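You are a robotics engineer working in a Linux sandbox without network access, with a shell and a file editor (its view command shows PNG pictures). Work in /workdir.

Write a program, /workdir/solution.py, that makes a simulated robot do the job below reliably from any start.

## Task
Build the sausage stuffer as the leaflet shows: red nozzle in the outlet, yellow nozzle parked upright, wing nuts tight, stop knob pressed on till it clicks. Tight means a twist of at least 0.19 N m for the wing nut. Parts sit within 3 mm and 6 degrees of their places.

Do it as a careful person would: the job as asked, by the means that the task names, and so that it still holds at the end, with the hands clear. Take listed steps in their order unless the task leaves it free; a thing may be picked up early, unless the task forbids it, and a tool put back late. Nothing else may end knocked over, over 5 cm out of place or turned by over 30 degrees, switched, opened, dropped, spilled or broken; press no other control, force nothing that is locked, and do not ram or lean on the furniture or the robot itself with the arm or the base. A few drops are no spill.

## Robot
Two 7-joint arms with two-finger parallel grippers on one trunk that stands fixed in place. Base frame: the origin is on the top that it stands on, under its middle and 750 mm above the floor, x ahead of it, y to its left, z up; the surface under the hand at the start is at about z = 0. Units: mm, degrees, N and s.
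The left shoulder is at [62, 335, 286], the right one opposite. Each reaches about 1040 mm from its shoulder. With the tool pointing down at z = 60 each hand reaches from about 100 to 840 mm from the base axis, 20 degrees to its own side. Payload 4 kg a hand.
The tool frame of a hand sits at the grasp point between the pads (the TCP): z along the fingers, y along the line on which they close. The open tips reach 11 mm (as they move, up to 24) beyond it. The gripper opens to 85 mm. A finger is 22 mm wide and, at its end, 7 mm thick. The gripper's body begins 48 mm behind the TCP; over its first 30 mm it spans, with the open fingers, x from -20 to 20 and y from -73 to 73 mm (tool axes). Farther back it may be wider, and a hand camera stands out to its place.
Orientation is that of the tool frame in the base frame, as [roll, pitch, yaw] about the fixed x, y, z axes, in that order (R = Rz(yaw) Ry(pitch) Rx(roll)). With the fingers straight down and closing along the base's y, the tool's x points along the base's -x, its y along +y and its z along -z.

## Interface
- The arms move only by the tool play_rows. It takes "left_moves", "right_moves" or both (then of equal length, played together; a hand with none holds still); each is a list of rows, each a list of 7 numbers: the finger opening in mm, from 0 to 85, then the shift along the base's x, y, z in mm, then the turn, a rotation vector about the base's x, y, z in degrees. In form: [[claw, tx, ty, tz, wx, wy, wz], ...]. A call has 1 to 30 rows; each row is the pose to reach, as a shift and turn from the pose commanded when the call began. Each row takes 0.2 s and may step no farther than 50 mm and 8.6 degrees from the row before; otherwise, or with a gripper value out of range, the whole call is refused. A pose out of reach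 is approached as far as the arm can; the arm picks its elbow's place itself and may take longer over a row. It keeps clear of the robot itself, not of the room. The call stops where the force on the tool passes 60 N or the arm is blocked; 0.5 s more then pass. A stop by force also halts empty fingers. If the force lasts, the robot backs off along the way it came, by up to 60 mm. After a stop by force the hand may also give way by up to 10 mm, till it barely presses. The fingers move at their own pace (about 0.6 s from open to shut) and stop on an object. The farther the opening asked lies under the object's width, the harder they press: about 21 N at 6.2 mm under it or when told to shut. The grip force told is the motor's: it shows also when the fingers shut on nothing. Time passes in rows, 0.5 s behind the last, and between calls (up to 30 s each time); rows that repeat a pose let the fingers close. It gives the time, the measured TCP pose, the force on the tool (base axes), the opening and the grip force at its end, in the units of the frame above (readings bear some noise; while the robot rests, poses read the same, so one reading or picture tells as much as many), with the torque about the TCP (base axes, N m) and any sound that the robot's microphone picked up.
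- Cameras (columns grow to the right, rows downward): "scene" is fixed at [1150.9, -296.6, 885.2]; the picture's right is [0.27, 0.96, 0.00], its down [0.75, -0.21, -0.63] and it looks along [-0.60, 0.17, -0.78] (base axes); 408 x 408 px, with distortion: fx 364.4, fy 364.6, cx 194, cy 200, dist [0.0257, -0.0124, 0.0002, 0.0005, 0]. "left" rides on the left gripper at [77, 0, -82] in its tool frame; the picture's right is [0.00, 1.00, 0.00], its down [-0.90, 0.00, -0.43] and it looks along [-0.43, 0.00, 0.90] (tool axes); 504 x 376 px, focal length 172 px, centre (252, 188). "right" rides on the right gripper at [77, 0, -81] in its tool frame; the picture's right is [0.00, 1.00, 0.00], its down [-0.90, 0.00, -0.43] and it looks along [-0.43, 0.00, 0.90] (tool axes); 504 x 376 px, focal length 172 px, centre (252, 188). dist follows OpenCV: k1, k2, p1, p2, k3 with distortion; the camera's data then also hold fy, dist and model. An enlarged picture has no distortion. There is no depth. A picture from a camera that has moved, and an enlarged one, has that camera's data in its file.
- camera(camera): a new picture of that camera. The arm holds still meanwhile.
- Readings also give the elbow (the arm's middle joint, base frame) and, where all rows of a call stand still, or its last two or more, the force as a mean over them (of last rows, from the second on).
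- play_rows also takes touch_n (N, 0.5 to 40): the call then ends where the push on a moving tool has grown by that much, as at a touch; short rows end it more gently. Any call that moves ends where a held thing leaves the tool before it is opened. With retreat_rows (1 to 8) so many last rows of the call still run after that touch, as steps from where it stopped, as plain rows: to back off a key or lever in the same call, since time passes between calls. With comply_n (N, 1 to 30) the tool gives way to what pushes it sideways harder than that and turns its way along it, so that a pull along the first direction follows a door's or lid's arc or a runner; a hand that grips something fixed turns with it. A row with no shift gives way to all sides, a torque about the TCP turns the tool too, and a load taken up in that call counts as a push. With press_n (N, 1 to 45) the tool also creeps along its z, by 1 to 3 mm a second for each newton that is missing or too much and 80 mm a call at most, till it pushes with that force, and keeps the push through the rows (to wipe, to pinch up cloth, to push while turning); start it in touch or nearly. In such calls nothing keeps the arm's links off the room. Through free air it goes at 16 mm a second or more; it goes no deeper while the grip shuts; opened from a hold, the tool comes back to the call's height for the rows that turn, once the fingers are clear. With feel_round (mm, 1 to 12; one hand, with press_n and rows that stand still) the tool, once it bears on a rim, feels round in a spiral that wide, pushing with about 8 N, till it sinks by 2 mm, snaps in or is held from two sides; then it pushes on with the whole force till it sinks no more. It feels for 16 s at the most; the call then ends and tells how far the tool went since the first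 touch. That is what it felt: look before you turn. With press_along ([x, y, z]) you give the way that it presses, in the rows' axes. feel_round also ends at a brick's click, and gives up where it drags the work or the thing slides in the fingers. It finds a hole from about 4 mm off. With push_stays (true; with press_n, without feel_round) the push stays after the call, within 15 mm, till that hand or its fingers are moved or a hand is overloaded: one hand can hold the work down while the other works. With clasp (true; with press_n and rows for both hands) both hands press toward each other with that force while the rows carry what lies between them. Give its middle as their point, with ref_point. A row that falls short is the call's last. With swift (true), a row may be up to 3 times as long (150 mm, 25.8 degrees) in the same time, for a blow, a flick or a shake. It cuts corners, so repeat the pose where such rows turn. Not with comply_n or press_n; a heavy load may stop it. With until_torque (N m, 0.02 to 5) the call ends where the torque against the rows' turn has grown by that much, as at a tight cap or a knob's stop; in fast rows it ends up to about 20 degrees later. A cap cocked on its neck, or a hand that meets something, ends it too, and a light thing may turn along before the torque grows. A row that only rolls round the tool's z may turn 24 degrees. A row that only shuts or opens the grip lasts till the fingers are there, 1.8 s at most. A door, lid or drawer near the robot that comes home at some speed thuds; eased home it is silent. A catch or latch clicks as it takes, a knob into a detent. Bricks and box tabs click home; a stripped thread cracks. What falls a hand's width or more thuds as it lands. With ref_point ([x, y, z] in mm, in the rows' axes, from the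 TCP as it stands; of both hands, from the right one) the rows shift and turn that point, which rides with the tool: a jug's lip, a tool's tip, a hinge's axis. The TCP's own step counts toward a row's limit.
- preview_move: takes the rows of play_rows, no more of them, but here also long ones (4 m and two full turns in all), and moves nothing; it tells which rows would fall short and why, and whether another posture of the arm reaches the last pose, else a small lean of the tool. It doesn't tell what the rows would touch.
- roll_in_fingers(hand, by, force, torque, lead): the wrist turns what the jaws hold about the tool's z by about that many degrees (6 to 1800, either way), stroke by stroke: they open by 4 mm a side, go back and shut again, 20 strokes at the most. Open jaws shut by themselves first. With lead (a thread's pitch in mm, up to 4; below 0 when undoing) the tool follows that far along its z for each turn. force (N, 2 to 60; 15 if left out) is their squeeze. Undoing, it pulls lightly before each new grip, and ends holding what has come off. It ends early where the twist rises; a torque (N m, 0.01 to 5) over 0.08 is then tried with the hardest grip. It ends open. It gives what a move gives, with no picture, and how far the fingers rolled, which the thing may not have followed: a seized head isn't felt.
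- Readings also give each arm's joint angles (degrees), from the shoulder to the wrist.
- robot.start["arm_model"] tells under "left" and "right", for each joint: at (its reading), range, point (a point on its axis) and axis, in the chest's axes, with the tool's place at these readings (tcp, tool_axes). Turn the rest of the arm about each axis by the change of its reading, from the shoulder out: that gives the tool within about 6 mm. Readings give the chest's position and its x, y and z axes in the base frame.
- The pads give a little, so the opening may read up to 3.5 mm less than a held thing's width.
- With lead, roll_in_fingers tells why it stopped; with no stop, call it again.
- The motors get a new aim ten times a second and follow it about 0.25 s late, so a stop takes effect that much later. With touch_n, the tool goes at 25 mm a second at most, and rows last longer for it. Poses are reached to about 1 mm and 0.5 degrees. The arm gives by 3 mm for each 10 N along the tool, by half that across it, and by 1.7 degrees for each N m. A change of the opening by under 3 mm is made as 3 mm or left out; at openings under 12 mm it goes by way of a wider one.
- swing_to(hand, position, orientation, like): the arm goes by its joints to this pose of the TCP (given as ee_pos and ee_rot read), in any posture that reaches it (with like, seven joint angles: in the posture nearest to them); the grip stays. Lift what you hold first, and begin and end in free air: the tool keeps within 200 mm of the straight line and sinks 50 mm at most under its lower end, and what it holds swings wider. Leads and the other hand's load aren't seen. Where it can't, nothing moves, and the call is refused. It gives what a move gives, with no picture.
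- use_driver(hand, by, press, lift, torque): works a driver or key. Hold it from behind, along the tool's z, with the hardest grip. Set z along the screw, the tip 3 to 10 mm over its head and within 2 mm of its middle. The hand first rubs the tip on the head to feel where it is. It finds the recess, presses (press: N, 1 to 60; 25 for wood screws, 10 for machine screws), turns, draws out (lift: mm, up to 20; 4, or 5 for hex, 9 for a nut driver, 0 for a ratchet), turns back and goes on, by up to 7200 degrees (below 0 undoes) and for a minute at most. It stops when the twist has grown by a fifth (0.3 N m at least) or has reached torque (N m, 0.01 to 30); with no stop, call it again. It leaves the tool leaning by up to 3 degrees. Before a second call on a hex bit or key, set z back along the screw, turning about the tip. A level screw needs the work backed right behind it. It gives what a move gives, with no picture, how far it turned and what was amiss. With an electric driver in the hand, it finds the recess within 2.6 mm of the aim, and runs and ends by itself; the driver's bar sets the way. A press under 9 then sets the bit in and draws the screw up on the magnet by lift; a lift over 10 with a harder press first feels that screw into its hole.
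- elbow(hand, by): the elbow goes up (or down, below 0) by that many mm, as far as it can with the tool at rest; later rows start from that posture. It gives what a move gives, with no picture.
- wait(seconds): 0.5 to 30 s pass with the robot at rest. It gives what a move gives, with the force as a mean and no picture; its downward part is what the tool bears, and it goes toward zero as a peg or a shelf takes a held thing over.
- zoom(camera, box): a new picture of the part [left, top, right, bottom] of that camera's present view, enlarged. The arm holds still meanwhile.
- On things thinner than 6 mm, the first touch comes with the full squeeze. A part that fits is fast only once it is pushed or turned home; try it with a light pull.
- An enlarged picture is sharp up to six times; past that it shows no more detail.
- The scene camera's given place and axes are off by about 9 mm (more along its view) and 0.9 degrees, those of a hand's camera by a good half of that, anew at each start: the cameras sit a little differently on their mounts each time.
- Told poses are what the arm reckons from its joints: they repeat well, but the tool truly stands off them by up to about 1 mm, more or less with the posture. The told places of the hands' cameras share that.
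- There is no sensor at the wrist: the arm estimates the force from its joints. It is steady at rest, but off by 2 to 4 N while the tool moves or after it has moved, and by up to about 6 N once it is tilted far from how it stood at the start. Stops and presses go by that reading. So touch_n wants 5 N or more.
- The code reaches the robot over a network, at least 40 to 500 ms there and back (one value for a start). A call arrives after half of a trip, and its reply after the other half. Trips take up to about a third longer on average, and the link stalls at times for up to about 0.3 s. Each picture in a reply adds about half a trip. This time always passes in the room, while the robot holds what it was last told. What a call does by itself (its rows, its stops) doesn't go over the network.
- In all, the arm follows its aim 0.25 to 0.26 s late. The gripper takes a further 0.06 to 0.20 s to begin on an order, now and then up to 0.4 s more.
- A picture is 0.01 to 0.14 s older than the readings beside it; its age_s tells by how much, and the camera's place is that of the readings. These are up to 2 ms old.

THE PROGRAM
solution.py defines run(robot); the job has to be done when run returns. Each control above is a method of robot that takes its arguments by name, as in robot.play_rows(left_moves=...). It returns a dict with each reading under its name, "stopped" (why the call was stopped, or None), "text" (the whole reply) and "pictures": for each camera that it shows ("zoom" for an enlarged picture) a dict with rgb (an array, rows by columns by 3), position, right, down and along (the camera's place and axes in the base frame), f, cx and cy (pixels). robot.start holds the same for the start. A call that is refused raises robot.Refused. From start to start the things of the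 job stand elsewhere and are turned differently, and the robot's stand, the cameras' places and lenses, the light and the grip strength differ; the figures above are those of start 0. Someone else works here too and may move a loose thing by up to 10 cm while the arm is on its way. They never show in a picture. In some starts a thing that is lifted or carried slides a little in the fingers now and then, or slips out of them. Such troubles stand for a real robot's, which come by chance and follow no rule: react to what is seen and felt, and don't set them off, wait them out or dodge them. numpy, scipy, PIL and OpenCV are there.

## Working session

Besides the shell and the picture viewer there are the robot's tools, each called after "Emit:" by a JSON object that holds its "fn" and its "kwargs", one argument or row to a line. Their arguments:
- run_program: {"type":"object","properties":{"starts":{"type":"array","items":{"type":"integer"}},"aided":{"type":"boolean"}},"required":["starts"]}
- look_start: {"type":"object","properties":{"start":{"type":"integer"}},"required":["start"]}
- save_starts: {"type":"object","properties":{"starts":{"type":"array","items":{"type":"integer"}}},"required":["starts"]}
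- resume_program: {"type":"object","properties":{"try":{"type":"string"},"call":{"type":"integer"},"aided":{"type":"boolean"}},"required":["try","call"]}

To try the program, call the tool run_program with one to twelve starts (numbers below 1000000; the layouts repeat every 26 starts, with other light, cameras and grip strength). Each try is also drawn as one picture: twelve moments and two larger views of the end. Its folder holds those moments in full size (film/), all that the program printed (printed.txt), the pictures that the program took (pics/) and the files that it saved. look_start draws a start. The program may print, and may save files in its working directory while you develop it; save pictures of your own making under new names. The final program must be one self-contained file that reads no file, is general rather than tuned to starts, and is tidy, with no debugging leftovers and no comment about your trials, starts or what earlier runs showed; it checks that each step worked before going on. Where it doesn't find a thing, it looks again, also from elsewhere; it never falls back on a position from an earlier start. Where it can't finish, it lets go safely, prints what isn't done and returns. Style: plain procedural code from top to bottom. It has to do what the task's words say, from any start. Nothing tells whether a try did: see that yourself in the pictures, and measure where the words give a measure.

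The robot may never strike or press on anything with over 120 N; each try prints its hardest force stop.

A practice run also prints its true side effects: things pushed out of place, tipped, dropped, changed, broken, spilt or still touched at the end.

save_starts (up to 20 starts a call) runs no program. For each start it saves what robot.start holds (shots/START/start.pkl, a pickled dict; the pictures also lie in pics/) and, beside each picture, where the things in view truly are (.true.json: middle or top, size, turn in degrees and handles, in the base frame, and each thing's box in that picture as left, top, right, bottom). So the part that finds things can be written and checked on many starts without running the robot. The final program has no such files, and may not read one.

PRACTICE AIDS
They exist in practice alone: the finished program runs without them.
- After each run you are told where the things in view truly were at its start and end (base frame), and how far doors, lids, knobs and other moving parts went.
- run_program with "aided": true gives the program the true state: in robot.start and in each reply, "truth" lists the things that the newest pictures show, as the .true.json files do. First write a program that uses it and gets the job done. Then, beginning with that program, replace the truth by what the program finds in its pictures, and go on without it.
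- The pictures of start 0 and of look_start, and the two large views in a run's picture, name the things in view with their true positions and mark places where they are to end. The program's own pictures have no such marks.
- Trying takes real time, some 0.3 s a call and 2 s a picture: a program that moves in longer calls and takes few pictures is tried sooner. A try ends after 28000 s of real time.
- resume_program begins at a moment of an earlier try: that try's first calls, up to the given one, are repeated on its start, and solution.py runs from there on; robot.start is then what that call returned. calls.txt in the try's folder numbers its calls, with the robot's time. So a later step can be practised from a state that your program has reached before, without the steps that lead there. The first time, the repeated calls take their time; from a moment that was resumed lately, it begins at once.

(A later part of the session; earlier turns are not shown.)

```bash
cd /workdir && cat src/arm.py src/grip.py
```

```text
# ---------------------------------------------------------------- talking to the robot

STATE = {"opening": {"left": 85.0, "right": 85.0}, "aimed": {}, "mount": {}, "active": None, "heard": [],
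         "last seen": {}, "missed at": [], "not at": {}}
SHOULDERS = {"left": np.array([62.0, 332, 286]), "right": np.array([62.0, -332, 286])}
UPPER_ARM, FOREARM, HAND_LENGTH = 420.8, 314.3, 309.5
EMPTY = 1.0  # fingers that shut to less than this hold nothing
TRUNK = [tube(0, 50, 0, 30), tube(0, 22, 0, 900)] + [tube(0, 52, 0, 420, shift(*at[:2])) for at in SHOULDERS.values()]


class Trouble(Exception):
    """A step went wrong; the text says what was seen or felt."""


def ask(name, **arguments):
    try:
        reply = getattr(STATE["robot"], name)(**arguments)
    except STATE["robot"].Refused as refusal:
        raise Trouble(f"{name} was refused: {refusal}")
    if "left_ee_pos" in reply:
        STATE["reading"] = reply
    STATE["heard"] += [line for line in reply["text"].splitlines() if line.startswith("heard")]
    return reply


def tool(hand):
    T = shift(*STATE["reading"][hand + "_ee_pos"])
    T[:3, :3] = Rotation.from_euler("xyz", STATE["reading"][hand + "_ee_rot"], degrees=True).as_matrix()
    return T


def tools():
    return {hand: tool(hand) for hand in HANDS}


def width(hand):
    return STATE["reading"][hand + "_width"]


def force(hand):
    return np.array(STATE["reading"][hand + "_wrist_force"])


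def load(hand):
    return next((thing for thing in WORLD.values() if thing["hand"] == hand), None)


def as_picture(camera, shot):
    told = shift(*shot["position"])
    u, _, v = np.linalg.svd(np.column_stack([shot["right"], shot["down"], shot["along"]]))
    told[:3, :3] = u @ v
    return dict(camera=camera, rgb=np.asarray(shot["rgb"]), told=told, pose=told @ CAMERAS[camera]["pose"], f=shot["f"],
                centre=np.array([shot["cx"], shot["cy"]]) - 0.5, tools=tools(),
                widths={hand: width(hand) for hand in HANDS}, blurred={}, edges={}, colours={})


def look(hand, point, radius):
    """An enlarged picture, by a hand's camera, of what lies within radius of a base point."""
    mount, f, centre, size = STATE["mount"][hand]
    local = apply(inv(tool(hand) @ mount @ CAMERAS[hand]["pose"]), point)
    depth = max(local[2], 30)
    half = np.clip(radius * f / depth * np.hypot(1, norm(local[:2]) / depth), size[1] / 12, size[1] / 2) * size / size[1]
    middle = np.clip(local[:2] / depth * f + centre, half, size - half)
    frame = [int(round(value)) for value in np.r_[middle - half, middle + half]]
    return as_picture(hand, ask("zoom", camera=hand, box=frame)["pictures"]["zoom"])


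def aimed(hand):
    """The pose that the hand is told to hold, from which rows are counted."""
    return STATE["aimed"].setdefault(hand, tool(hand))


def play(hand, poses, opening=None, **options):
    """Plays tool poses as rows, with one finger opening or one for each. Tells whether all of them were played."""
    openings = np.broadcast_to(STATE["opening"][hand] if opening is None else np.clip(opening, 0, 85), len(poses))
    for first in range(0, len(poses), 30):
        chunk, now = poses[first:first + 30], aimed(hand)
        rows = [[float(value) for value in (claw, *(T - now)[:3, 3], *rotvec(T @ inv(now)))]
                for claw, T in zip(openings[first:], chunk)]
        reply = ask("play_rows", **{hand + "_moves": rows}, **options)
        whole = not reply["stopped"] and "out of reach" not in reply["text"]
        STATE["opening"][hand] = rows[-1][0]
        STATE["aimed"][hand] = chunk[-1] if whole and "press_n" not in options else tool(hand)
        if load(hand) and (width(hand) < EMPTY or "left the" in (reply["stopped"] or "")):
            raise Trouble("it slipped out of the fingers")
        if not whole:
            return False
    return True


def trust_reading(hand):
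    """In free air the hand is where it is told to be, but for a scatter that is averaged out."""
    far = norm((tool(hand) - aimed(hand))[:3, 3]) > 1.4
    STATE["aimed"][hand] = straight(aimed(hand), tool(hand))(0.8 if far else 0.3)


def set_fingers(hand, opening):
    play(hand, [aimed(hand)] * 2, opening)


def rolled(T, angle, step=22):
    """Rows that turn a tool pose about its own z."""
    count = int(np.ceil(abs(angle) / step))
    return [T @ turn(z=angle * k / count) for k in range(1, count + 1)]


# ---------------------------------------------------------------- where an arm can go

def pointing_down(camera_side):
    """Tool axes with the fingers straight down and the camera toward the heading camera_side."""
    return turn(z=camera_side) @ turn(x=180)


def arm_joints(hand, T):
    """Elbow and wrist for a tool pose, with the elbow up, and the arm's stretch."""
    wrist = T[:3, 3] - HAND_LENGTH * T[:3, 2]
    way = wrist - SHOULDERS[hand]
    stretch = norm(way)
    along = np.clip((UPPER_ARM ** 2 + stretch ** 2 - FOREARM ** 2) / (2 * stretch), 0, UPPER_ARM)
    up = unit(Z - way * way[2] / stretch ** 2)
    return SHOULDERS[hand] + way / stretch * along + up * np.sqrt(UPPER_ARM ** 2 - along ** 2), wrist, stretch


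def strains(hand, T):
    """How near a tool pose takes the arm to each of its limits: 0 is easy, over 1 is out of reach."""
    elbow, wrist, stretch = arm_joints(hand, T)
    bend = angle_between(wrist - elbow, T[:3, 2])
    hinge = np.cross(wrist - elbow, T[:3, 2])
    roll = abs(heading([-T[:3, 1] @ hinge, T[:3, 0] @ hinge]))
    sideways = abs(heading(wrist - SHOULDERS[hand]))
    return np.maximum([(stretch - 660) / 66, (360 - stretch) / 90, (260 - norm((wrist - SHOULDERS[hand])[:2])) / 90,
                       (bend - 90) / 22, (30 - bend) / 20, max((roll - 110) / 50, roll / 400), (sideways - 90) / 25], 0)


def strain(hand, T):
    return strains(hand, T).max()


def clearances(hand, poses, opening, skip=(), carried=None):
    """How far the hand, its forearm and what it carries stay from each thing, at these tool poses."""
    points = hand_points(round(opening))
    if carried:
        points = np.vstack([points, np.insert(apply(carried["pose"], skin(carried["kind"], 6)[0]), 3, 0, axis=1)])
    cloud = [np.column_stack([apply(T, points[:, :3]), points[:, 3]]) for T in poses]
    cloud += [np.insert(np.linspace(*arm_joints(hand, T)[:2], 8), 3, 65, axis=1) for T in poses]
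    cloud = np.concatenate(cloud)
    places, room = cloud[:, :3], cloud[:, 3]
    reach = room + 25
    found = [(places[:, 2] - room).min(), 25.0]
    low = places[:, 2] - reach < 280
    near = (norm(places[:, :2] - [40, 0]) < 450) & (places[:, 0] - reach < 115)
    if near.any():
        found[1] = (distance(TRUNK, places[near]) - room[near]).min()
    places, room, reach = places[low], room[low], reach[low]
    for thing in WORLD.values():
        if not thing["hand"] and not any(thing is other for other in skip):
            ends = corners(thing["shape"], thing["pose"])
            near = places[:, 2] - reach < ends[:, 2].max()
            near[near] = (np.abs(places[near, :2] - (ends.max(0) + ends.min(0))[:2] / 2) - reach[near, None]
                          < np.ptp(ends, axis=0)[:2] / 2).all(1)
            if near.any():
                found.append((distance(thing["shape"], apply(inv(thing["pose"]), places[near])) - room[near]).min())
    return np.minimum(found, 25)


# ---------------------------------------------------------------- paths

def straight(A, B):
    """The straight way from one pose to another, as a function of the share gone."""
    spin = rotvec(B @ inv(A))
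    return lambda s: shift(*(B - A)[:3, 3] * s) @ about(A[:3, 3], turn(*spin * s)) @ A


def swung(hand, A, B):
    """A way from one pose to another that keeps off the shoulder and doesn't wind the wrist past its stop."""
    def split(T):
        lean = tip_onto(-Z, T[:3, 2])
        side = heading(arm_joints(hand, T)[1] - SHOULDERS[hand])
        return np.r_[T[:3, 3], rotvec(lean), side + wrap(heading((inv(lean) @ T)[:3, 0]) - side)]

    def join(s):
        state = a + (b - a) * s
        outward = (state[:3] - SHOULDERS[hand]) * [1, 1, 0]
        place = state[:3] + unit(outward) * max(least - norm(outward), 0)
        return shift(*place) @ turn(*state[3:6]) @ pointing_down(state[6])

    a, b = split(A), split(B)
    least = min(300, *(norm((T[:3, 3] - SHOULDERS[hand])[:2]) for T in (A, B)))
    return join


def extent(way):
    """Length in mm and turn in degrees of a way."""
    poses = [way(s) for s in np.linspace(0, 1, 7)]
    steps = [(norm((B - A)[:3, 3]), norm(rotvec(B @ inv(A)))) for A, B in zip(poses, poses[1:])]
    return np.max(steps, axis=0) * 6


def spaced(way, step, spin=7.5):
    count = max(1, int(np.ceil((extent(way) / [step, spin]).max())))
    return [way(k / count) for k in range(1, count + 1)]


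def eased(way, step=44):
    """Rows along a way that start and end gently."""
    need = (extent(way) / [step, 7.4]).max()
    if need < 0.005:
        return []
    for count in range(1, 200):
        speeds = np.minimum(np.minimum(np.arange(1, count + 1), np.arange(count, 0, -1)) / 3, 1)
        if speeds.sum() >= need:
            return [way(s) for s in np.cumsum(speeds) / speeds.sum()]


def raised(hand, T, height):
    """The pose over T at least at that height, moved toward or off the shoulder till the arm reaches it."""
    T = shift(z=max(height - T[2, 3], 0)) @ T
    inward = unit((SHOULDERS[hand] - arm_joints(hand, T)[1]) * [1, 1, 0])
    pulls = (shift(*inward * k * way) @ T for k in range(0, 300, 10) for way in (1, -1))
    return next((pose for pose in pulls if strain(hand, pose) < 0.9), T)


def route(hand, goal):
    """The lowest clear way to a tool pose: up, across and down, with a step aside at either end if need be."""
    start, carried = aimed(hand), load(hand)
    opening = width(hand) if carried else STATE["opening"][hand]

    def clear(poses):
        return clearances(hand, poses, opening, carried=carried).min()

    def open_above(T, need):
        """A pose near T from which the way up is clear."""
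        steps = [np.zeros(3)] + [-T[:3, 2] * back for back in (60, 130, 220)]
        steps += [apply(turn(z=side), [reach, 0, 10]) for reach in (25, 55, 90) for side in range(0, 360, 45)]
        best = (-1e9, T)
        for pose in (shift(*step) @ T for step in steps):
            if best[0] < need and strain(hand, pose) <= max(1, strain(hand, T)):
                poses = spaced(straight(T, pose), 12) + spaced(straight(pose, raised(hand, pose, 290)), 18)
                best = max(best, (clear(poses), pose), key=lambda option: option[0])
        return best[1]

    need_up, need_down = (min(clear([T]) - 1.5, 6) for T in (start, goal))
    best = (-1e9, None)
    for aside in (False, True):
        first, last = (open_above(start, need_up), open_above(goal, need_down)) if aside else (start, goal)
        for height in np.arange(min(first[2, 3], last[2, 3]), 520, 25):
            A, B = (raised(hand, T, height) if height > T[2, 3] else T for T in (first, last))
            ways = straight(start, first), straight(first, A), swung(hand, A, B), straight(B, last), straight(last, goal)
            leave, up, across, down, enter = (spaced(way, 18, 10) for way in ways)
            if max(strain(hand, T) for T in up + across + down) > max(1.05, strain(hand, start)):
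                continue
            need = 20 if norm((B - A)[:3, 3]) > 40 or extent(ways[2])[1] > 20 else min(need_up, need_down)
            spare = clear(across[::4]) - need
            if spare > -19:
                ends = 3 * min(clear(leave + up) - need_up, clear(down + enter) - need_down)
                spare = min(clear(across) - need, ends)
            if spare >= 0:
                return ways
            if spare > best[0]:
                best = spare, ways
    if best[0] < -14:
        raise Trouble(f"the {hand} hand has no clear way")
    return best[1]


def follow(hand, ways):
    """Takes a hand along some ways through free air."""
    legs = [eased(way, 34 if load(hand) else 44) for way in ways]
    whole = sum(legs, [])
    for rows in [whole] if len(whole) < 30 else legs:
        if rows and not play(hand, rows + rows[-1:]):
            break
    if STATE["reading"]["stopped"]:
        raise Trouble(f"the {hand} hand was stopped on its way: {STATE['reading']['stopped']}")
    trust_reading(hand)


def parked(hand):
    side = 1 if hand == "left" else -1
    return shift(400, 540 * side, 400) @ pointing_down(30 * side)


def awkward(hand):
    """Whether an arm has drifted far from its plain posture."""
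    joints = STATE["reading"][hand + "_joint angles"]
    return abs(joints[0]) > 130 or joints[1] < -15 or abs(joints[2]) > 100 or abs(joints[6]) > 172


def swing_home(hand):
    """Lifts a hand and swings the arm into its plain posture, elbow up, at its parking place."""
    glide(hand, raised(hand, aimed(hand), 400), 40)
    T = parked(hand)
    ask("swing_to", hand=hand, position=T[:3, 3].tolist(), like=[0, 15, 0, 80, 0, 85, 0],
        orientation=Rotation.from_matrix(T[:3, :3]).as_euler("xyz", degrees=True).tolist())
    STATE["aimed"][hand] = tool(hand)


def unwind(hand):
    """Gets an arm out of a cramped posture. If it can't rise, its wrist is first turned back and its elbow raised."""
    for stuck in (False, True):
        if stuck and tool(hand)[2, 3] < 340:
            wound = STATE["reading"][hand + "_joint angles"][6] * (1 if hand == "left" else -1)
            play(hand, rolled(aimed(hand), -wound / 3, 7))
            ask("elbow", hand=hand, by=200)
        if tool(hand)[2, 3] < 340:
            follow(hand, route(hand, raised(hand, aimed(hand), 400)))
    swing_home(hand)


def park(hand):
    STATE["active"] = hand
    travel(hand, parked(hand))
    STATE["active"] = None


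def travel(hand, goal):
    """Takes a hand through free air to a pose; the other hand is parked first."""
    if STATE["active"] not in (None, hand):
        park(STATE["active"])
    STATE["active"] = hand
    for attempt in range(4):
        if attempt == 2 or (attempt == 0 and awkward(hand)):
            unwind(hand)
        follow(hand, route(hand, goal))
        if norm((tool(hand) - goal)[:3, 3]) < 4 and norm(rotvec(tool(hand) @ inv(goal))) < 2:
            return
    raise Trouble(f"the {hand} hand fell short of its aim")


def glide(hand, goal, step=25):
    """A short straight move through free air."""
    if play(hand, eased(straight(aimed(hand), goal), step) + [goal]):
        trust_reading(hand)


def creep(hand, goal, step, push):
    """A slow straight move that ends early where the push on the tool grows by push newtons. Tells whether it arrived."""
    for _ in range(4):
        before = tool(hand)
        if play(hand, spaced(straight(aimed(hand), goal), step, 3), touch_n=push):
            return True
        if norm((tool(hand) - before)[:3, 3]) < 0.6:
            break
    return False


# ---------------------------------------------------------------- choosing grips

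SPINS = [turn(z=angle) for angle in range(0, 360, 15)]
HALF_TURNS = [np.eye(4), turn(z=180)]
LEANS = (0, 15, 30, 45, 60)
BOTH_WAYS = (0, 15, -15, 30, -30, 45, -45)


def grips(point, approach, closing, span, bite, tilts=(0,), spare=14, cost=0.0):
    """Grips that pinch span mm at a point of a part, the tips going bite mm past it, tilted about the closing line."""
    frame = shift(*point)
    frame[:3, :3] = np.column_stack([np.cross(closing, approach), closing, approach])
    return [dict(pose=frame @ turn(y=tilt) @ shift(z=bite - tip_reach(span)) @ flip, span=span,
                 opening=min(span + spare, 85), cost=cost + abs(tilt) / 25)
            for tilt in tilts for flip in HALF_TURNS]


GRIPS = {  # those with which a part can go to its place
    "gasket": grips((0, 40, 3), -Z, Y, 7, 2.4, (0,), 17),
    "barrel": grips((0, 0, 105), -Z, Y, 80, 10, LEANS),
    "piston": grips((0, 0, 170), -Z, Y, 11.8, 13, LEANS, 22),
    "head": grips((0, 0, 40), -Z, Y, 42, 12, BOTH_WAYS),
    "washer": grips((0, 0, 2), -Z, Y, 23, 4.5) + grips((0, 0, 2), -Z, Y, 23, 1.6, cost=3),
    "nut": grips((0, 0, 6), -Z, X, 18, 4.5, (0,), 14) + grips((0, 0, 6), -Z, X, 18, 4.5, (0,), 7, 1),
    "knob": grips((0, 0, 12), -Z, Y, 26, 4, LEANS),
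    "crank": [grip for roll in (0, 12, -12, 180, 168, 192) for grip in grips(
        (0, 0, 10), apply(turn(z=roll), Y), apply(turn(z=roll), X), 26, 5.5, (0, 15, -15, 30, -30), 12, (roll % 180 > 0) / 3)]
    + grips((0, 0, 12), X, Y, 26, 5.5, (0, 15, -15), 12),
    "red nozzle": grips((0, 0, 62), -X, Y, 21.6, 7, BOTH_WAYS),
    "fork": grips((0, 0, 60), -Z, Y, 26, 9, BOTH_WAYS),
    "yellow nozzle": grips((0, 0, 102), -Z, Y, 13, 12, LEANS, 20),
}
SPARE_GRIPS = {  # further ones, to fetch a part nearer or to stand it up
    "gasket": grips((0, 40, 3), -Z, Y, 7, -1, (15, -15, 30, -30), 18),
    "barrel": grips((0, 0, 70), -Z, Y, 80, 8, (45, 60, 90)) + grips((0, 39, 110), -Z, Y, 2.4, 12, BOTH_WAYS, 22, 1),
    "piston": grips((0, 0, 80), -Z, Y, 11.8, 9, (45, 60, 75, 100), 22),
    "head": [],
    "washer": grips((0, 0, 2), -Z, Y, 23, 0, (15, 30)),
    "nut": grips((0, 0, 7), -Z, X, 18, 3, (15, -15, 30, -30, 45, -45, 60, -60))
    + [grip for y in (14, -14) for grip in grips((0, y, 17), -Z, X, 4, 3, (0, 20, -20, 40, -40, 60, -60), 12, 1)]
    + [grip for roll in (22, -22) for grip in grips((0, 0, 12.5), -Z, apply(turn(z=roll), Y), 36.7, 3.5, (45, -45), 12, 1)
       + grips((0, 0, 15), -Z, apply(turn(z=roll), Y), 36.7, 8.3, (90, -90), 12, 1)],
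    "knob": grips((0, 0, 12), -Z, Y, 26, 4, (90, 135)),
    "crank": [grip for side in (Y, -Y) for grip in grips((50, 0, 26), side, Z, 5.5, 5, BOTH_WAYS, 16, 1)],
    "red nozzle": [],
    "fork": grips((0, 0, 35), -Z, Y, 48, 1.5, (90, -90)),
    "yellow nozzle": grips((0, 0, 72), -Z, Y, 13, 5, (45, 60, 75, 97), 20),
}


def symmetries(kind):
    return SPINS if kind in ROUND else HALF_TURNS if kind in ("nut", "fork") else [np.eye(4)]


def middle(thing):
    return apply(placed(thing, tools()), np.mean(bounds(thing), axis=0))


def spun_like(T, side):
    """The pose T, spun about its own z till its x comes as near as it can to the direction side."""
    return T @ turn(z=heading(side @ T[:3, :2]))


def pose_cost(hand, poses, opening, skip=(), slack=0.0):
    """How unwelcome a set of tool poses is: for strain, lean and things nearby. None where they can't be taken."""
    lean = angle_between(poses[0][:3, 2], -Z)
    if lean > 66:
        return None
    worst = np.max([strains(hand, T) for T in poses], axis=0)
    if worst.max() > 1:
        return None
    room = clearances(hand, poses, opening, skip)
    if room.min() < -slack:
        return None
    return 2 * worst @ worst + (lean / 35) ** 2 + 2 * np.exp(-room / 5).sum()


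def best_of(options):
    return min((option for option in options if option[0] is not None), key=lambda option: option[0], default=None)


def best_pick(hand, thing, grip):
    """The cost of taking a thing with a grip, and the thing's pose (spun by its symmetry) that it is best taken at."""
    base = spun_like(thing["pose"], Z) if thing["kind"] in ROUND else thing["pose"]
    poses = [base @ spin for spin in symmetries(thing["kind"])]
    return best_of((pose_cost(hand, [T @ grip["pose"] @ shift(z=back) for back in (0, -20, -45)], grip["opening"]), T)
                   for T in poses)


def best_put(hand, thing, grip, goals, back, slack=0.0):
    """The cost of setting a thing down with a grip, coming from back, and the best of the (cost, pose) goals for that."""
    costs = [pose_cost(hand, [shift(*back * s) @ T @ grip["pose"] for s in (0, 0.5, 1)], grip["span"] + 8, [thing], slack)
             for _, T in goals]
    return best_of((cost + extra, T) for cost, (extra, T) in zip(costs, goals) if cost is not None)


def choose(thing, allowed, goals, back):
    """The hand, grip and pick pose with which a thing is best taken to one of the goals; None if there is none."""
    best = None
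    for grip, hand in product(sorted(allowed, key=lambda grip: grip["cost"]), HANDS):
        cost = grip["cost"] + (0.3 if STATE["active"] not in (None, hand) else 0)
        if best and cost > best["cost"] - 0.5:
            continue
        pick = best_pick(hand, thing, grip)
        put = pick and best_put(hand, thing, grip, goals, back)
        if put and (not best or cost + pick[0] + put[0] < best["cost"]):
            best = dict(cost=cost + pick[0] + put[0], hand=hand, grip=grip, pick=pick[1])
    return best


def free_spots(thing):
    """Up to three places on the board where a thing can be set down: within easy reach, and off the stuffer's own ways."""
    radius = min(size(thing), 60)
    places = board_plane(-radius, 25).reshape(-1, 3)
    room = np.min([distance(other["shape"], apply(inv(other["pose"]), places + height * Z)) for height in (8, 70)
                   for other in WORLD.values() if other is not thing and other["kind"] != "board"], axis=0) - radius
    reach = np.max([abs(norm((places - SHOULDERS[hand])[:, :2]) - 480) for hand in HANDS], axis=0)
    u, v, _ = apply(inv(WORLD["bed"]["pose"]), places).T
    lane = ramp(np.hypot(u - np.clip(u, -60, 200), v), 150, 90)
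    cost = np.where(room > 12, reach / 60 + 6 * np.exp(-room / 25) + 6 * lane, np.inf)
    spots = []
    while len(spots) < 3 and np.isfinite(cost.min()):
        spots.append(places[np.argmin(cost)])
        cost[norm(places - spots[-1]) < 90] = np.inf
    return spots


def resting_goals(thing, R):
    """Goals that have a thing at rest on a free spot, turned by R and then to any side."""
    kind = thing["kind"]
    return [(k / 4, resting(kind, spin @ R, spot, floor_under(spot)))
            for k, spot in enumerate(free_spots(thing)) for spin in SPINS[::2]]
```

```bash
cd /workdir && cat src/scene.py src/dbg.py
```

```text
# ---------------------------------------------------------------- getting to know the scene

PARTS = ("head", "barrel", "piston", "crank", "red nozzle", "yellow nozzle", "gasket", "fork",
         "washer 1", "washer 2", "knob", "nut 1", "nut 2")


def kind_of(name):
    return name.rstrip(" 12")


def wake(robot):
    STATE["robot"], STATE["reading"] = robot, robot.start
    for hand in HANDS:
        CAMERAS[hand] = dict(shape=[], pose=np.eye(4))
        pic = as_picture(hand, robot.start["pictures"][hand])
        STATE["mount"][hand] = inv(tool(hand)) @ pic["told"], pic["f"], pic["centre"], np.array(pic["rgb"].shape[1::-1])
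    for hand in HANDS:
        swing_home(hand)


def over(hand, point, height, side):
    """A tool pose whose camera, on the side given as a heading, looks down on a point from about that height."""
    return raised(hand, shift(*point) @ pointing_down(side) @ shift(0.1 * height - 77, 0, 82 - height), 0)


def nearer_hand(point):
    return min(HANDS, key=lambda hand: norm((point - SHOULDERS[hand])[:2]) - 100 * (hand == STATE["active"]))


def view_pads(hand):
    pics = [look(hand, apply(tool(hand), [0, side * (width(hand) / 2 + 4), -6]), 30) for side in (-1, 1)]
    return pics, calibrate_on_pads(hand, pics)


def find_bed(hand):
    plane = lattice((120, -650), (950, 650), 6) + BOARD_THICK * Z
    for point in ((450, 0, 0), (450, 280, 0), (400, -180, 0), (620, 100, 0)):
        travel(hand, over(hand, point, 500, -20))
        bed, sure = find("bed", [look(hand, point, 320)], plane)
        if sure > LIKELY:
            WORLD["bed"] = dict(bed, seat=np.eye(4))
            return
    raise Trouble("the stuffer's bed was not found")


def calibrate(hand, pad_pics, pads):
    """Sets a hand's camera right by its own pads and by the bed seen from two sides."""
    bed, pics = WORLD["bed"], []
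    centre = apply(bed["pose"], [15, 0, 60])
    for side in (-35, 35):
        travel(hand, raised(hand, shift(*bed["pose"][:3, 3]) @ pointing_down(heading(centre - SHOULDERS[hand]) + side), 345))
        pics.append(look(hand, centre, 120))
    narrow_down(bed, pics, 16, (X, Y), None, Z, 8)
    fit([([bed], [5, 5, 2, 0.05, 0.05, 2]), ([CAMERAS[hand]], [1, 1, 1, 0.5, 0.5, 0.5]), ([pads], [0.05] * 6)],
        pad_pics + pics, (3, 2, 1, 0.5, 0.25, 0.15))
    bed["pose"] = shift(*bed["pose"][:3, 3]) @ turn(z=heading(bed["pose"][:3, 0]))
    note(hand, 'cam', p6(CAMERAS[hand]['pose']), 'bed', p6(bed['pose']), match(bed, pics), match(pads, pad_pics))  # dev
    if match(bed, pics) < LIKELY:
        raise Trouble(f"the {hand} camera does not show the bed where it was found")


def survey(hand, stops, twist=0):
    """Close and wide pictures from above of the board and its surroundings, taken at stops along its length."""
    frame, close, wide = WORLD.get("board", WORLD["bed"])["pose"], [], []
    side = min((wrap(heading(way * frame[:3, 1])) for way in (-1, 1)), key=abs)
    for along in stops:
        travel(hand, over(hand, apply(frame, [along, -45, 0]), 470, side + twist))
        close += [look(hand, apply(frame, [along, across, 0]), 155) for across in (-150, 60)]
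        wide.append(look(hand, frame[:3, 3], 2000))
    return close, wide


def find_parts(pics, least):
    """Adds to the known things those missing parts that the pictures show."""
    for name in PARTS:
        if name not in WORLD:
            thing, sure = find(kind_of(name), pics, board_plane(), STATE["not at"].get(kind_of(name), []))
            note('found', name, sure, inbed(thing['pose']))  # dev
            if sure > least:
                WORLD[name] = thing


def explore():
    """Sets both cameras right and finds the bed, the board, the leaflet and the parts."""
    close, wide, stops = [], [], {-360, -180, 0, 180, 360}
    for hand in HANDS:
        travel(hand, over(hand, (450, 0, 0), 500, -20 if hand == "left" else 20))
        pads = view_pads(hand)
        if "bed" not in WORLD:
            find_bed(hand)
        calibrate(hand, *pads)
        mine = [along for along in stops if nearer_hand(apply(WORLD["bed"]["pose"], [along, 0, 0])) == hand or hand == "right"]
        stops -= set(mine)
        more = survey(hand, sorted(mine, key=abs))
        close, wide = close + more[0], wide + more[1]
    board, sure = find_board(wide)
    if sure < LIKELY:
        raise Trouble("the board was not found")
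    WORLD["board"], WORLD["holders"] = board, new_thing("holders", board["pose"])
    leaflet, sure = find("leaflet", wide, board_plane(400, 10))
    note('leaflet', sure, inbed(leaflet['pose']))  # dev
    if sure > LIKELY:
        WORLD["leaflet"] = leaflet
    find_parts(close, LIKELY)
    for pic in close: shot(pic, [WORLD[n] for n in PARTS if n in WORLD], 'survey')  # dev


def search(name):
    """Looks for a part round where it was last seen, and then all over the board, from ever other sides."""
    last = STATE["last seen"].pop(name, None)
    pics = []
    for twist in (-30, 30) if last is not None else ():
        point, hand = last * [1, 1, 0], nearer_hand(last)
        travel(hand, over(hand, point, 440, heading(point - SHOULDERS[hand]) + twist))
        pics += [look(hand, point, 170)]
    if pics:
        find_parts(pics, 0.62)
        for pic in pics: shot(pic, [WORLD[n] for n in PARTS if n in WORLD], 'search')  # dev
    for twist, stops in ((0, (-360, -180, 0, 180, 360)), (55, (-430, -270, -90, 90, 270, 430)), (-55, (-400, -200, 0, 200, 400))):
        if name not in WORLD:
            shares = {hand: [along for along in stops if nearer_hand(apply(WORLD["board"]["pose"], [along, 0, 0])) == hand]
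                      for hand in HANDS}
            pics = [pic for hand in HANDS for pic in survey(hand, shares[hand], twist)[0]]
            find_parts(pics, LIKELY if twist >= 0 else 0.4)
    if name not in WORLD:
        raise Trouble("it is nowhere to be seen")


def forget(name):
    STATE["last seen"][name] = middle(WORLD[name])
    del WORLD[name]


# ---------------------------------------------------------------- close looks

def best_fit(thing, pics, options):
    """Keeps that of some (bonus, pose) options which the pictures bear out best. Gives its match."""
    scored = []
    for bonus, thing["pose"] in options:
        scored.append((match(thing, pics) + bonus, bonus, thing["pose"]))
    score, bonus, thing["pose"] = max(scored, key=lambda option: option[0])
    return score - bonus


def at_rest(thing, eye):
    """The poses, seen alike from the eye, in which a thing lies on the floor or its holder."""
    kind, T = thing["kind"], thing["pose"]
    centre, up, usual = middle(thing), T[2, :3], RESTS[kind][0][2, :3]
    if kind in ROUND:
        usual = apply(turn(z=heading(up) - heading(usual)), usual)
    if angle_between(up, usual) < 6 and kind != "fork":
        T = about(centre, tip_onto(T[:3, :3] @ usual, Z)) @ T
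    lowest = min(apply(T, hull_points(body))[:, 2].min() for body in thing["shape"])
    ray = (eye - centre) / (eye - centre)[2]
    floors = {floor_under(centre), floor_under(centre) + HOLDER_HEIGHTS.get(kind, 0)}
    return [shift(*ray * (floor - lowest)) @ T for floor in floors if abs(floor - lowest) < 14]


def settle(thing, pics, reach):
    """Fits a thing that lies about to close pictures of it. Gives the match."""
    options = []
    for bonus, thing["pose"] in [(0.0, thing["pose"])] + [(0.05, T) for T in at_rest(thing, aim(pics[0]))]:
        narrow_down(thing, pics, reach, (X, Y), middle(thing), Z, reach)
        fit([([thing], [1.5, 1.5, 0.5, 0.6, 0.6, 3])], pics, (0.6, 0.35, 0.2))
        options.append((bonus, thing["pose"]))
    if best_fit(thing, pics, options) < 1:
        fit([([thing], [3, 3, 3, 8, 8, 8])], pics, (1.5, 1, 0.7, 0.5, 0.3, 0.2))
        options.append((-0.08, thing["pose"]))
    return best_fit(thing, pics, options)


def settle_held(thing, pics):
    """Fits the pose of a thing in the fingers, where it may have slid or swung. Gives the match."""
    start, sigma = thing["pose"], [0.6, 0.4, 0.6, 0.8, 1.5, 0.8]
    fit([([thing], sigma)], pics, (0.8, 0.5, 0.3, 0.2))
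    options = [(0.06, thing["pose"])]
    for reach, swing in ((4, 5), (14, 25)):
        if best_fit(thing, pics, options) < (1.05 if reach < 5 else 0.8):
            thing["pose"] = start
            narrow_down(thing, pics, reach, (X, Z), 12 * Z, Y, swing)
            fit([([thing], np.multiply(sigma, 3))], pics, (0.5, 0.3, 0.2, 0.2))
            options.append((0.0, thing["pose"]))
    return best_fit(thing, pics, options)


def assembly():
    return [WORLD["bed"]] + [thing for thing in WORLD.values() if "seat" in thing and thing["kind"] != "bed"]


def follow_bed():
    for thing in assembly():
        thing["pose"] = WORLD["bed"]["pose"] @ thing["seat"]


def fit_bed(pics):
    """Fits the bed, with all that is on it, to pictures. Keeps that, and tells so, if they show it clearly."""
    bed, start = WORLD["bed"], WORLD["bed"]["pose"]
    follow_bed()
    fit([(assembly(), [1.2, 1.2, 0.6, 0.01, 0.01, 0.6])], pics, (1.5, 0.8, 0.4, 0.25))
    note('bed', p6(inv(start) @ bed['pose']), match(bed, pics), in_view(bed, pics[0]))  # dev
    if match(bed, pics) > 0.6 and in_view(bed, pics[0]) > 150:
        return True
    shot(pics[0], assembly(), 'bed')  # dev
    bed["pose"] = start
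    follow_bed()
    return False


def find_bed_again(hand):
    """Looks at the bed from above; where it has moved, it is searched for."""
    bed, start = WORLD["bed"], WORLD["bed"]["pose"]
    centre = apply(start, [15, 0, 90])
    for side, height, reach in ((0, 345, 10), (50, 380, 110), (-50, 400, 130)):
        T = shift(*start[:3, 3]) @ pointing_down(heading(centre - SHOULDERS[hand]) + side)
        travel(hand, raised(hand, T @ shift(x=-30), height))
        pics = [look(hand, centre, 130)]
        if fit_bed(pics):
            return
        pics.append(look(hand, centre, 260))
        whole = new_thing("bed", start)
        others = {name: WORLD.pop(name) for name in list(WORLD) if "seat" in WORLD[name]}
        narrow_down(whole, pics, reach, (X, Y), None, Z, reach / 3 + 5)
        WORLD.update(others)
        bed["pose"] = whole["pose"]
        if fit_bed(pics):
            return
        bed["pose"] = start
        follow_bed()
    raise Trouble("the bed does not show where it stood")


def arrive(hand, goal):
    """Takes a hand to a pose at the stuffer, and makes sure where the stuffer stands."""
    goal = inv(WORLD["bed"]["pose"]) @ goal
    travel(hand, WORLD["bed"]["pose"] @ goal)
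    if not fit_bed([look(hand, apply(WORLD["bed"]["pose"], [15, 0, 90]), 130)]):
        find_bed_again(hand)
        travel(hand, WORLD["bed"]["pose"] @ goal)


# ---- development only
import pickle, base64, time, traceback, zlib
LOG = []; DBG = dict(calls=0, n=0, t=time.process_time())
np.set_printoptions(precision=2, suppress=True, linewidth=200)
_ask = ask
def ask(name, **kw):
    DBG['calls'] += 1
    r = _ask(name, **kw)
    LOG.append((name, kw, {k: v for k, v in r.items() if k != 'truth'}))
    if 'truth' in r and r['truth']: DBG['truth'] = r['truth']
    extra = [l for l in r['text'].split('\n') if not any(l.startswith(p) for p in ('clock', 'left_', 'right_', 'chest', 'left joints', 'right joints', 'truth'))]
    if name not in ('zoom', 'camera') and extra: note(name, ' | '.join(extra)[:400])
    return r
def note(*a):
    line = '[%d %.0fs] ' % (DBG['calls'], STATE['reading']['clock']) + ' '.join(('%.2f' % x) if isinstance(x, float) else str(x) for x in a)
    open('notes.txt', 'a').write(line + '\n')
def p6(T): return np.r_[T[:3, 3], rotvec(T)]
def inbed(T): return p6(inv(WORLD['bed']['pose'])@T)
def shot(pic, things, label=''):
    aim(pic)
    im = np.clip(pic['rgb'] * (110 / max(np.median(pic['rgb']), 55)), 0, 255).astype(np.uint8).copy()
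    for t in things:
        for p in visible_edges(pic, t['shape'], placed(t, pic['tools']), [] if t['kind'] == 'pads' else screens_in(pic, [t]))[1]:
            cv2.circle(im, tuple((p * 16).astype(int)), 11, (255, 0, 255), -1, cv2.LINE_AA, 4)
    cv2.putText(im, '%d %s' % (DBG['calls'], label), (4, 14), 0, 0.5, (255, 255, 0), 1, cv2.LINE_AA)
    cv2.imwrite('o_%04d_%d.jpg' % (DBG['calls'], DBG['n'] % 10), im[..., ::-1], [1, 88]); DBG['n'] += 1
def checkpoint(label):
    w = {n: {k: v for k, v in t.items() if k != 'shape'} for n, t in WORLD.items()}
    pickle.dump((w, CAMERAS, {k: v for k, v in STATE.items() if k not in ('robot', 'reading')}, DBG['calls']), open('cp_%s.pkl' % label.replace(' ', '_'), 'wb'))
    note('checkpoint', label, 'cpu %.0f' % (time.process_time() - DBG['t']))
def restore(robot, blobs):
    if 'left_ee_pos' not in robot.start: first = robot.wait(seconds=0.5)
    else: first = robot.start
    blob = blobs[min(blobs, key=lambda t: abs(t - first['clock']))]
    w, cams, st, calls = pickle.loads(zlib.decompress(base64.b64decode(blob)))
    for n, t in w.items(): WORLD[n] = dict(t, shape=SHAPES[t['kind']])
    CAMERAS.update(cams); STATE.update(st); STATE['robot'] = robot; STATE['reading'] = first; DBG['calls'] = calls + (first is not robot.start)
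def dump(): pickle.dump(LOG, open('log.pkl', 'wb'))
_mount = mount
def mount(name):
    if not WORLD.get(name, {}).get('done'): checkpoint(name)
    _mount(name)
_tighten = tighten
def tighten():
    if 'seat' in WORLD.get('knob', {}): return True
    checkpoint('tighten'); return _tighten()
_survey = survey
def survey(hand, stops, twist=0):
    if twist: raise RuntimeError('dev: long search')
    return _survey(hand, stops, twist)
_print = print
def print(*a):
    note('PRINT', *a); _print('%.0f' % STATE['reading']['clock'], *a)
_run = run
def run(robot):
    try:
        if BLOB:
            restore(robot, BLOB); globals().update(wake=lambda robot: None, explore=lambda: None)
        _run(robot)
    except Exception: note(traceback.format_exc()); _print(traceback.format_exc()[-600:])
    note('end cpu %.0f' % (time.process_time() - DBG['t'])); _print('end %.0f' % STATE['reading']['clock']); dump()
```

```bash
cd /workdir && sed -n 1,300p src/job.py
```

```text
# ---------------------------------------------------------------- the steps of the leaflet

def step(seat, way, stop, beyond, *stations):
    """How a part goes to its seat, all in the bed's frame.

    It comes from the direction way, and the hand brings it to stop mm from the seat, pushing beyond mm further.
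    Each station on the way is (mm from the seat, the thing that it is lined up with, the point looked at, a radius)."""
    return dict(seat=seat, way=way, stop=stop, beyond=beyond, stations=stations)


def rod_steps(kind, height, stop, beyond):
    return {f"{kind} {k}": step(shift(0, y, height), Z, stop, beyond, (ROD_TOP + 5 - height, "bed", (0, y, 204), 30))
            for k, y in ((1, ROD_Y), (2, -ROD_Y))}


STEPS = {
    "gasket": step(shift(z=49), Z, 14.5, 0, (22.5, "bed", (0, 0, 62), 55)),
    "barrel": step(shift(z=55), Z, 0, 2, (15, "bed", (0, 0, 100), 85)),
    "piston": step(shift(z=62.2), Z, 0, 2, (121, "barrel", (0, 0, 215), 75)),
    "head": step(shift(z=169.2), Z, 0, 2, (84, "piston", (0, 0, 240), 85), (31, "bed", (0, 0, 200), 90)),
    **rod_steps("washer", 185.2, 4.5, 0),
    **rod_steps("nut", 189.7, 7.5, 2),
    "knob": step(shift(z=235), Z, 1.3, 2, (17, "piston", (0, 0, 250), 35)),
    "crank": step(shift(-54, 0, 203.2) @ turn(y=-90) @ turn(z=180), -X, 0, 2, (38, "head", (-90, 0, 195), 60)),
    "red nozzle": step(shift(OUTLET_X - 25.2, 0, OUTLET_Z) @ ALONG_X, X, 0, 3, (32, "bed", (105, 0, 35), 55)),
    "fork": step(shift(92.8, 0, 14), Z, 0, 2, (42, "bed", (92, 0, 60), 50)),
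    "yellow nozzle": step(shift(72.5, -60.2, 14.3), Z, 0, 2, (20, "bed", (72, -60, 50), 55)),
}
PUSHED_AT = {"knob": (0, 0, 28), "crank": (-4, 0, 30.2), "red nozzle": (0, 0, 115), "fork": (0, 0, 70), "yellow nozzle": (0, 0, 115)}
NUTS = ("nut 1", "nut 2")
PITCH = 1.4


def seat_of(name):
    return WORLD["bed"]["pose"] @ STEPS[name]["seat"]


def way_of(name):
    return WORLD["bed"]["pose"][:3, :3] @ STEPS[name]["way"]


def depth_of(name):
    """How far a part is from its seat along its way."""
    return (placed(WORLD[name], tools()) - seat_of(name))[:3, 3] @ way_of(name)


def approach(name):
    """The (cost, pose) goals at which the hand may let go of a part, and the shift from them to its first station."""
    stop, first = STEPS[name]["stop"], STEPS[name]["stations"][0][0]
    spins = [(0, spin) for spin in (SPINS if name in NUTS else symmetries(kind_of(name)))]
    if name == "crank":
        spins = [(angle / 15, turn(z=side * angle)) for angle in range(0, 100, 10) for side in (-1, 1)]
    return [(cost, shift(*way_of(name) * stop) @ seat_of(name) @ spin) for cost, spin in spins], way_of(name) * (first - stop)


# ---------------------------------------------------------------- taking and setting down

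def confirm(name, hand, reach):
    """Corrects the pose of a part that lies about by a close look at it. Gives the correction."""
    thing = WORLD[name]
    before, spot = thing["pose"], middle(thing)
    pics = [look(hand, spot, size(thing) + reach)]
    sure = settle(thing, pics, reach)
    if thing["kind"] in ROUND:
        thing["pose"] = spun_like(thing["pose"], before[:3, 0])
    note('confirm', name, p6(inv(before) @ thing['pose']), sure, inbed(thing['pose'])); shot(pics[0], [thing], 'confirm')  # dev
    if sure < 0.55:
        thing["pose"] = before
        if any(norm(spot - other) < 12 for other in STATE["missed at"]):
            STATE["not at"].setdefault(thing["kind"], []).append(spot)
        STATE["missed at"].append(spot)
        forget(name)
        raise Trouble("it is not where it was seen")
    return inv(before) @ thing["pose"]


def take(name, plan):
    """Picks a part up as planned. Tells whether it lay as the plan had it."""
    thing, hand, grip = WORLD[name], plan["hand"], plan["grip"]
    thing["pose"] = plan["pick"]
    STATE["opening"][hand] = grip["opening"]
    note('take', name, hand, 'cost', plan['cost'], 'span', grip['span'], 'lean', angle_between((thing['pose'] @ grip['pose'])[:3, 2], -Z))  # dev
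    travel(hand, thing["pose"] @ grip["pose"] @ shift(z=-50))
    off = confirm(name, hand, 12)
    if norm(off[:3, 3]) > 8 or norm(rotvec(off)) > 8:
        return False
    glide(hand, thing["pose"] @ grip["pose"] @ shift(z=-33))
    if not creep(hand, thing["pose"] @ grip["pose"], 4, 10) and norm((tool(hand) - thing["pose"] @ grip["pose"])[:3, 3]) > 3.5:
        raise Trouble("the open fingers met something")
    confirm(name, hand, 3)
    if norm((tool(hand) - thing["pose"] @ grip["pose"])[:3, 3]) > 0.6:
        glide(hand, thing["pose"] @ grip["pose"])
    off = inv(tool(hand)) @ thing["pose"] @ grip["pose"]
    set_fingers(hand, 0)
    note('width', width(hand), 'off', p6(off), 'F', force(hand))  # dev
    if not max(grip["span"] - 3.5, EMPTY) < width(hand) < grip["span"] + 2.5:
        raise Trouble(f"the fingers shut to {width(hand):.0f} mm on it, not to {grip['span']:.0f}")
    out = way_out(name)
    thing.update(hand=hand, pose=shift(off[0, 3], 0, off[2, 3]) @ inv(grip["pose"]), misfits=0)
    for key in ("seat", "done", "tamps"):
        thing.pop(key, None)
    glide(hand, shift(*out) @ aimed(hand), 10)
    return True


def check_grip(thing):
    """Looks how a part sits in the fingers. Gives that as a grip."""
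    hand, before = thing["hand"], thing["pose"]
    pics = [look(hand, middle(thing), size(thing) + 12)]
    sure = settle_held(thing, pics)
    note('held', thing['kind'], (thing['pose'] - before)[:3, 3], rotvec(thing['pose'] @ inv(before)), sure); shot(pics[0], [thing], 'held')  # dev
    if sure < 0.35:
        thing["pose"] = before
        raise Trouble("it does not show in the fingers as it was taken")
    return grip_on(thing)


def grip_on(thing):
    return dict(pose=inv(thing["pose"]), span=width(thing["hand"]))


def let_go(thing):
    """Opens the fingers and draws the hand back."""
    hand = thing["hand"]
    thing.update(hand=None, pose=placed(thing, tools()))
    STATE["aimed"][hand] = tool(hand)
    set_fingers(hand, width(hand) + 11)
    glide(hand, aimed(hand) @ shift(z=-45), 16)


def rest_goals(thing, ways):
    return [(cost + 3 * k, shift(z=3) @ T) for k, R in enumerate(ways) for cost, T in resting_goals(thing, R)]


def set_down(name, goals):
    """Sets a held part down on the board."""
    thing = WORLD[name]
    hand = thing["hand"]
    put = best_put(hand, thing, grip_on(thing), goals, 25 * Z, 3)
    if not put:
        as_held = pointing_down(0) @ shift(*-thing["pose"][:3, 3]) @ thing["pose"]
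        put = best_put(hand, thing, grip_on(thing), [(cost + lift, shift(z=lift) @ T) for lift in (0, 12, 24)
                                                     for cost, T in rest_goals(thing, [as_held])], 25 * Z, 1)
    if not put:
        raise Trouble("there is no place to set it down")
    travel(hand, shift(z=25) @ put[1] @ inv(thing["pose"]))
    settle_held(thing, [look(hand, middle(thing), size(thing) + 12)])
    glide(hand, shift(z=8) @ put[1] @ inv(thing["pose"]))
    creep(hand, shift(z=-5) @ put[1] @ inv(thing["pose"]), 2, 8)
    note('set down', name, inbed(placed(thing, tools())), inbed(put[1]))  # dev
    let_go(thing)


def way_out(name):
    """The shift that frees a part from its holder or from the stuffer."""
    return way_of(name) * (STEPS[name]["stations"][0][0] + 10 - depth_of(name)) if "seat" in WORLD[name] else 30 * Z


def fetch(name):
    """Moves a part to a free spot; if it can be done, it is stood up on the way."""
    thing = WORLD[name]
    kind = thing["kind"]
    for R in RESTS[kind][0], shift(*-thing["pose"][:3, 3]) @ thing["pose"]:
        goals = rest_goals(thing, [R])
        plan = choose(thing, GRIPS[kind] + SPARE_GRIPS[kind], goals, 25 * Z)
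        if plan:
            if take(name, plan):
                set_down(name, goals)
            return
    forget(name)
    raise Trouble(f"no grip on the {kind} is free")


def in_the_way(name):
    """The loose part, if any, that leaves this one or the hand that holds it no room at its place."""
    thing, (goals, back) = WORLD[name], approach(name)
    ends = [apply(shift(*(back + 22 * way_of(name)) * share) @ seat_of(name), skin(thing["kind"], 6)[0]) for share in (0, 0.5, 1)]
    gaps = [(distance(other["shape"], apply(inv(other["pose"]), np.concatenate(ends))).min(), key)
            for key, other in WORLD.items() if key in STEPS and key != name and "seat" not in other]
    gap, nearest = min(gaps, default=(1e9, None))
    if gap < 8 or (gap < 90 and not any(best_put(hand, thing, grip, goals, back) for grip in GRIPS[thing["kind"]] for hand in HANDS)):
        return nearest
    return None


def pick_up(name):
    """Takes a part so that it can go to its place. Where it can't, room is made first, or the part is fetched."""
    other = in_the_way(name)
    plan = None if other else choose(WORLD[name], GRIPS[kind_of(name)], *approach(name))
    if plan:
        take(name, plan)
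    else:
        fetch(other or name)


# ---------------------------------------------------------------- putting a part in its place

def line_up(name, goal, station):
    """Holds a part in line with its seat at a station, by pictures that show both. The goal is in the bed's frame."""
    thing, (clear, onto, focus, radius) = WORLD[name], station
    hand, target = thing["hand"], WORLD[onto]
    for looks in range(5):
        bed = WORLD["bed"]["pose"]
        offset = apply(bed, apply(target["seat"], apply(inv(STEPS[onto]["seat"]), focus)) - focus if onto in STEPS else [0, 0, 0]) - bed[:3, 3]
        T = shift(*offset + way_of(name) * (clear - STEPS[name]["stop"])) @ bed @ goal
        T = (spun_like(T, placed(thing, tools())[:3, 0]) if looks and thing["kind"] in ROUND + ("nut",) else T) @ inv(thing["pose"])
        miss = (placed(thing, tools()) - T @ thing["pose"])[:3, 3]
        note('  miss', miss, norm(rotvec(tool(hand) @ inv(T))))  # dev
        if looks and norm(np.cross(miss, way_of(name))) < 0.25 + 0.1 * looks and norm(rotvec(tool(hand) @ inv(T))) < 0.7:
            return
        glide(hand, T, 12)
        pics = [look(hand, apply(bed, focus), radius)]
        a, b = thing["pose"], target["pose"]  # dev
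        sure = settle_held(thing, pics)
        fit([([target], [0.7, 0.7, 0.25, 0.01, 0.01, 0.25 if radius > 80 else 0.03])], pics, (1.0, 0.6, 0.35, 0.2))
        target["seat"] = inv(WORLD["bed"]["pose"]) @ target["pose"]
        follow_bed()
        note('line', name, 'held', (thing['pose'] - a)[:3, 3], rotvec(thing['pose'] @ inv(a)), sure, onto, (target['pose'] - b)[:3, 3], match(target, pics))  # dev
        shot(pics[0], [thing, target], 'line')  # dev


def slide(name, depth, beyond):
    """Moves a held part along its way to a depth; where it bears on a rim before that, it feels for the opening."""
    hand, way = WORLD[name]["hand"], way_of(name)
    for feeling in (False, True):
        if feeling:
            play(hand, [aimed(hand)] * 2, press_n=8, feel_round=4, press_along=(-way).tolist())
        rest = depth_of(name) - depth
        creep(hand, shift(*-way * (rest + beyond)) @ aimed(hand), 2 if rest < 50 else 3.5, 10)
        note('slide', name, 'short', depth_of(name) - depth, 'F', force(hand), 'w', width(hand))  # dev
        if depth_of(name) - depth < 2.2:
            return
    raise Trouble(f"it stopped {depth_of(name) - depth:.0f} mm short of its place")


def put_on(name):
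    """Brings a held part to its place, lets go, and looks whether it is there."""
    thing, stations = WORLD[name], STEPS[name]["stations"]
    hand = thing["hand"]
    thing["misfits"] += 1
    for arrived in (False, True):
        grip = check_grip(thing) if arrived else grip_on(thing)
        goals, back = approach(name)
        goals = [(cost + arrived * norm(rotvec(T @ inv(placed(thing, tools())))) / 10, T) for cost, T in goals]
        put = best_put(hand, thing, grip, goals, back, 2)
        if not put:
            thing["misfits"] += 2
            raise Trouble("it can't go to its place as it sits in the fingers")
        goal = put[1]
        if name in NUTS:
            goal = spun_like(goal, (pointing_down(heading(goal[:3, 3] - SHOULDERS[hand]) + 90) @ thing["pose"])[:3, 0])
        ahead = shift(*back + 22 * way_of(name)) @ goal @ inv(thing["pose"])
        if not arrived or norm(rotvec(ahead @ inv(tool(hand)))) > 20:
            arrive(hand, ahead)
    goal = inv(WORLD["bed"]["pose"]) @ goal
    try:
        for station, following in zip(stations, stations[1:] + (None,)):
            line_up(name, goal, station)
            slide(name, *((following[0], 0) if following else (STEPS[name]["stop"], STEPS[name]["beyond"])))
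    except Trouble:
        if width(hand) > EMPTY:
            glide(hand, shift(*way_of(name) * (stations[0][0] + 10 - depth_of(name))) @ tool(hand), 8)
        raise
    if name in NUTS:
        play(hand, rolled(aimed(hand), 180), press_n=4)
        thing.update(hand=None, pose=placed(thing, tools()))
        wind_back(name, hand)
        return
    if name == "knob":
        thing["clicked"] = press_home(hand, -Z, 24, 24)
    let_go(thing)
    inspect(name, hand)


def press_home(hand, way, farthest, push):
    """Pushes along a way with up to push newtons. Tells whether a click was heard."""
    STATE["heard"].clear()
    creep(hand, shift(*way * farthest) @ aimed(hand), 1.5 if push > 15 else 0.8, push)
    return any("snap" in sound or "click" in sound for sound in STATE["heard"])


def tamp(name, push):
    """Pushes a part home along its way with shut fingers: from above with their tips, else with their narrow side."""
    thing, way = WORLD[name], way_of(name)
    upright = way[2] > 0.5
    thing["tamps"] = thing.get("tamps", 0) + 1

    def touching(side):
        point = apply(thing["pose"], PUSHED_AT[name]) + way * (4 if upright else 15)
        return shift(*point) @ pointing_down(side) @ shift(z=-tip_reach(0))

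    sides = range(0, 360, 30) if upright else (heading(way), heading(-way))
    options = [(pose_cost(hand, [touching(side)], 0), hand, side) for hand in HANDS for side in sides]
    best = best_of((cost + (hand != STATE["active"]), hand, side) for cost, hand, side in options if cost is not None)
    if not best:
        raise Trouble("no hand gets at it to push it home")
    _, hand, side = best
    STATE["opening"][hand] = 40
```

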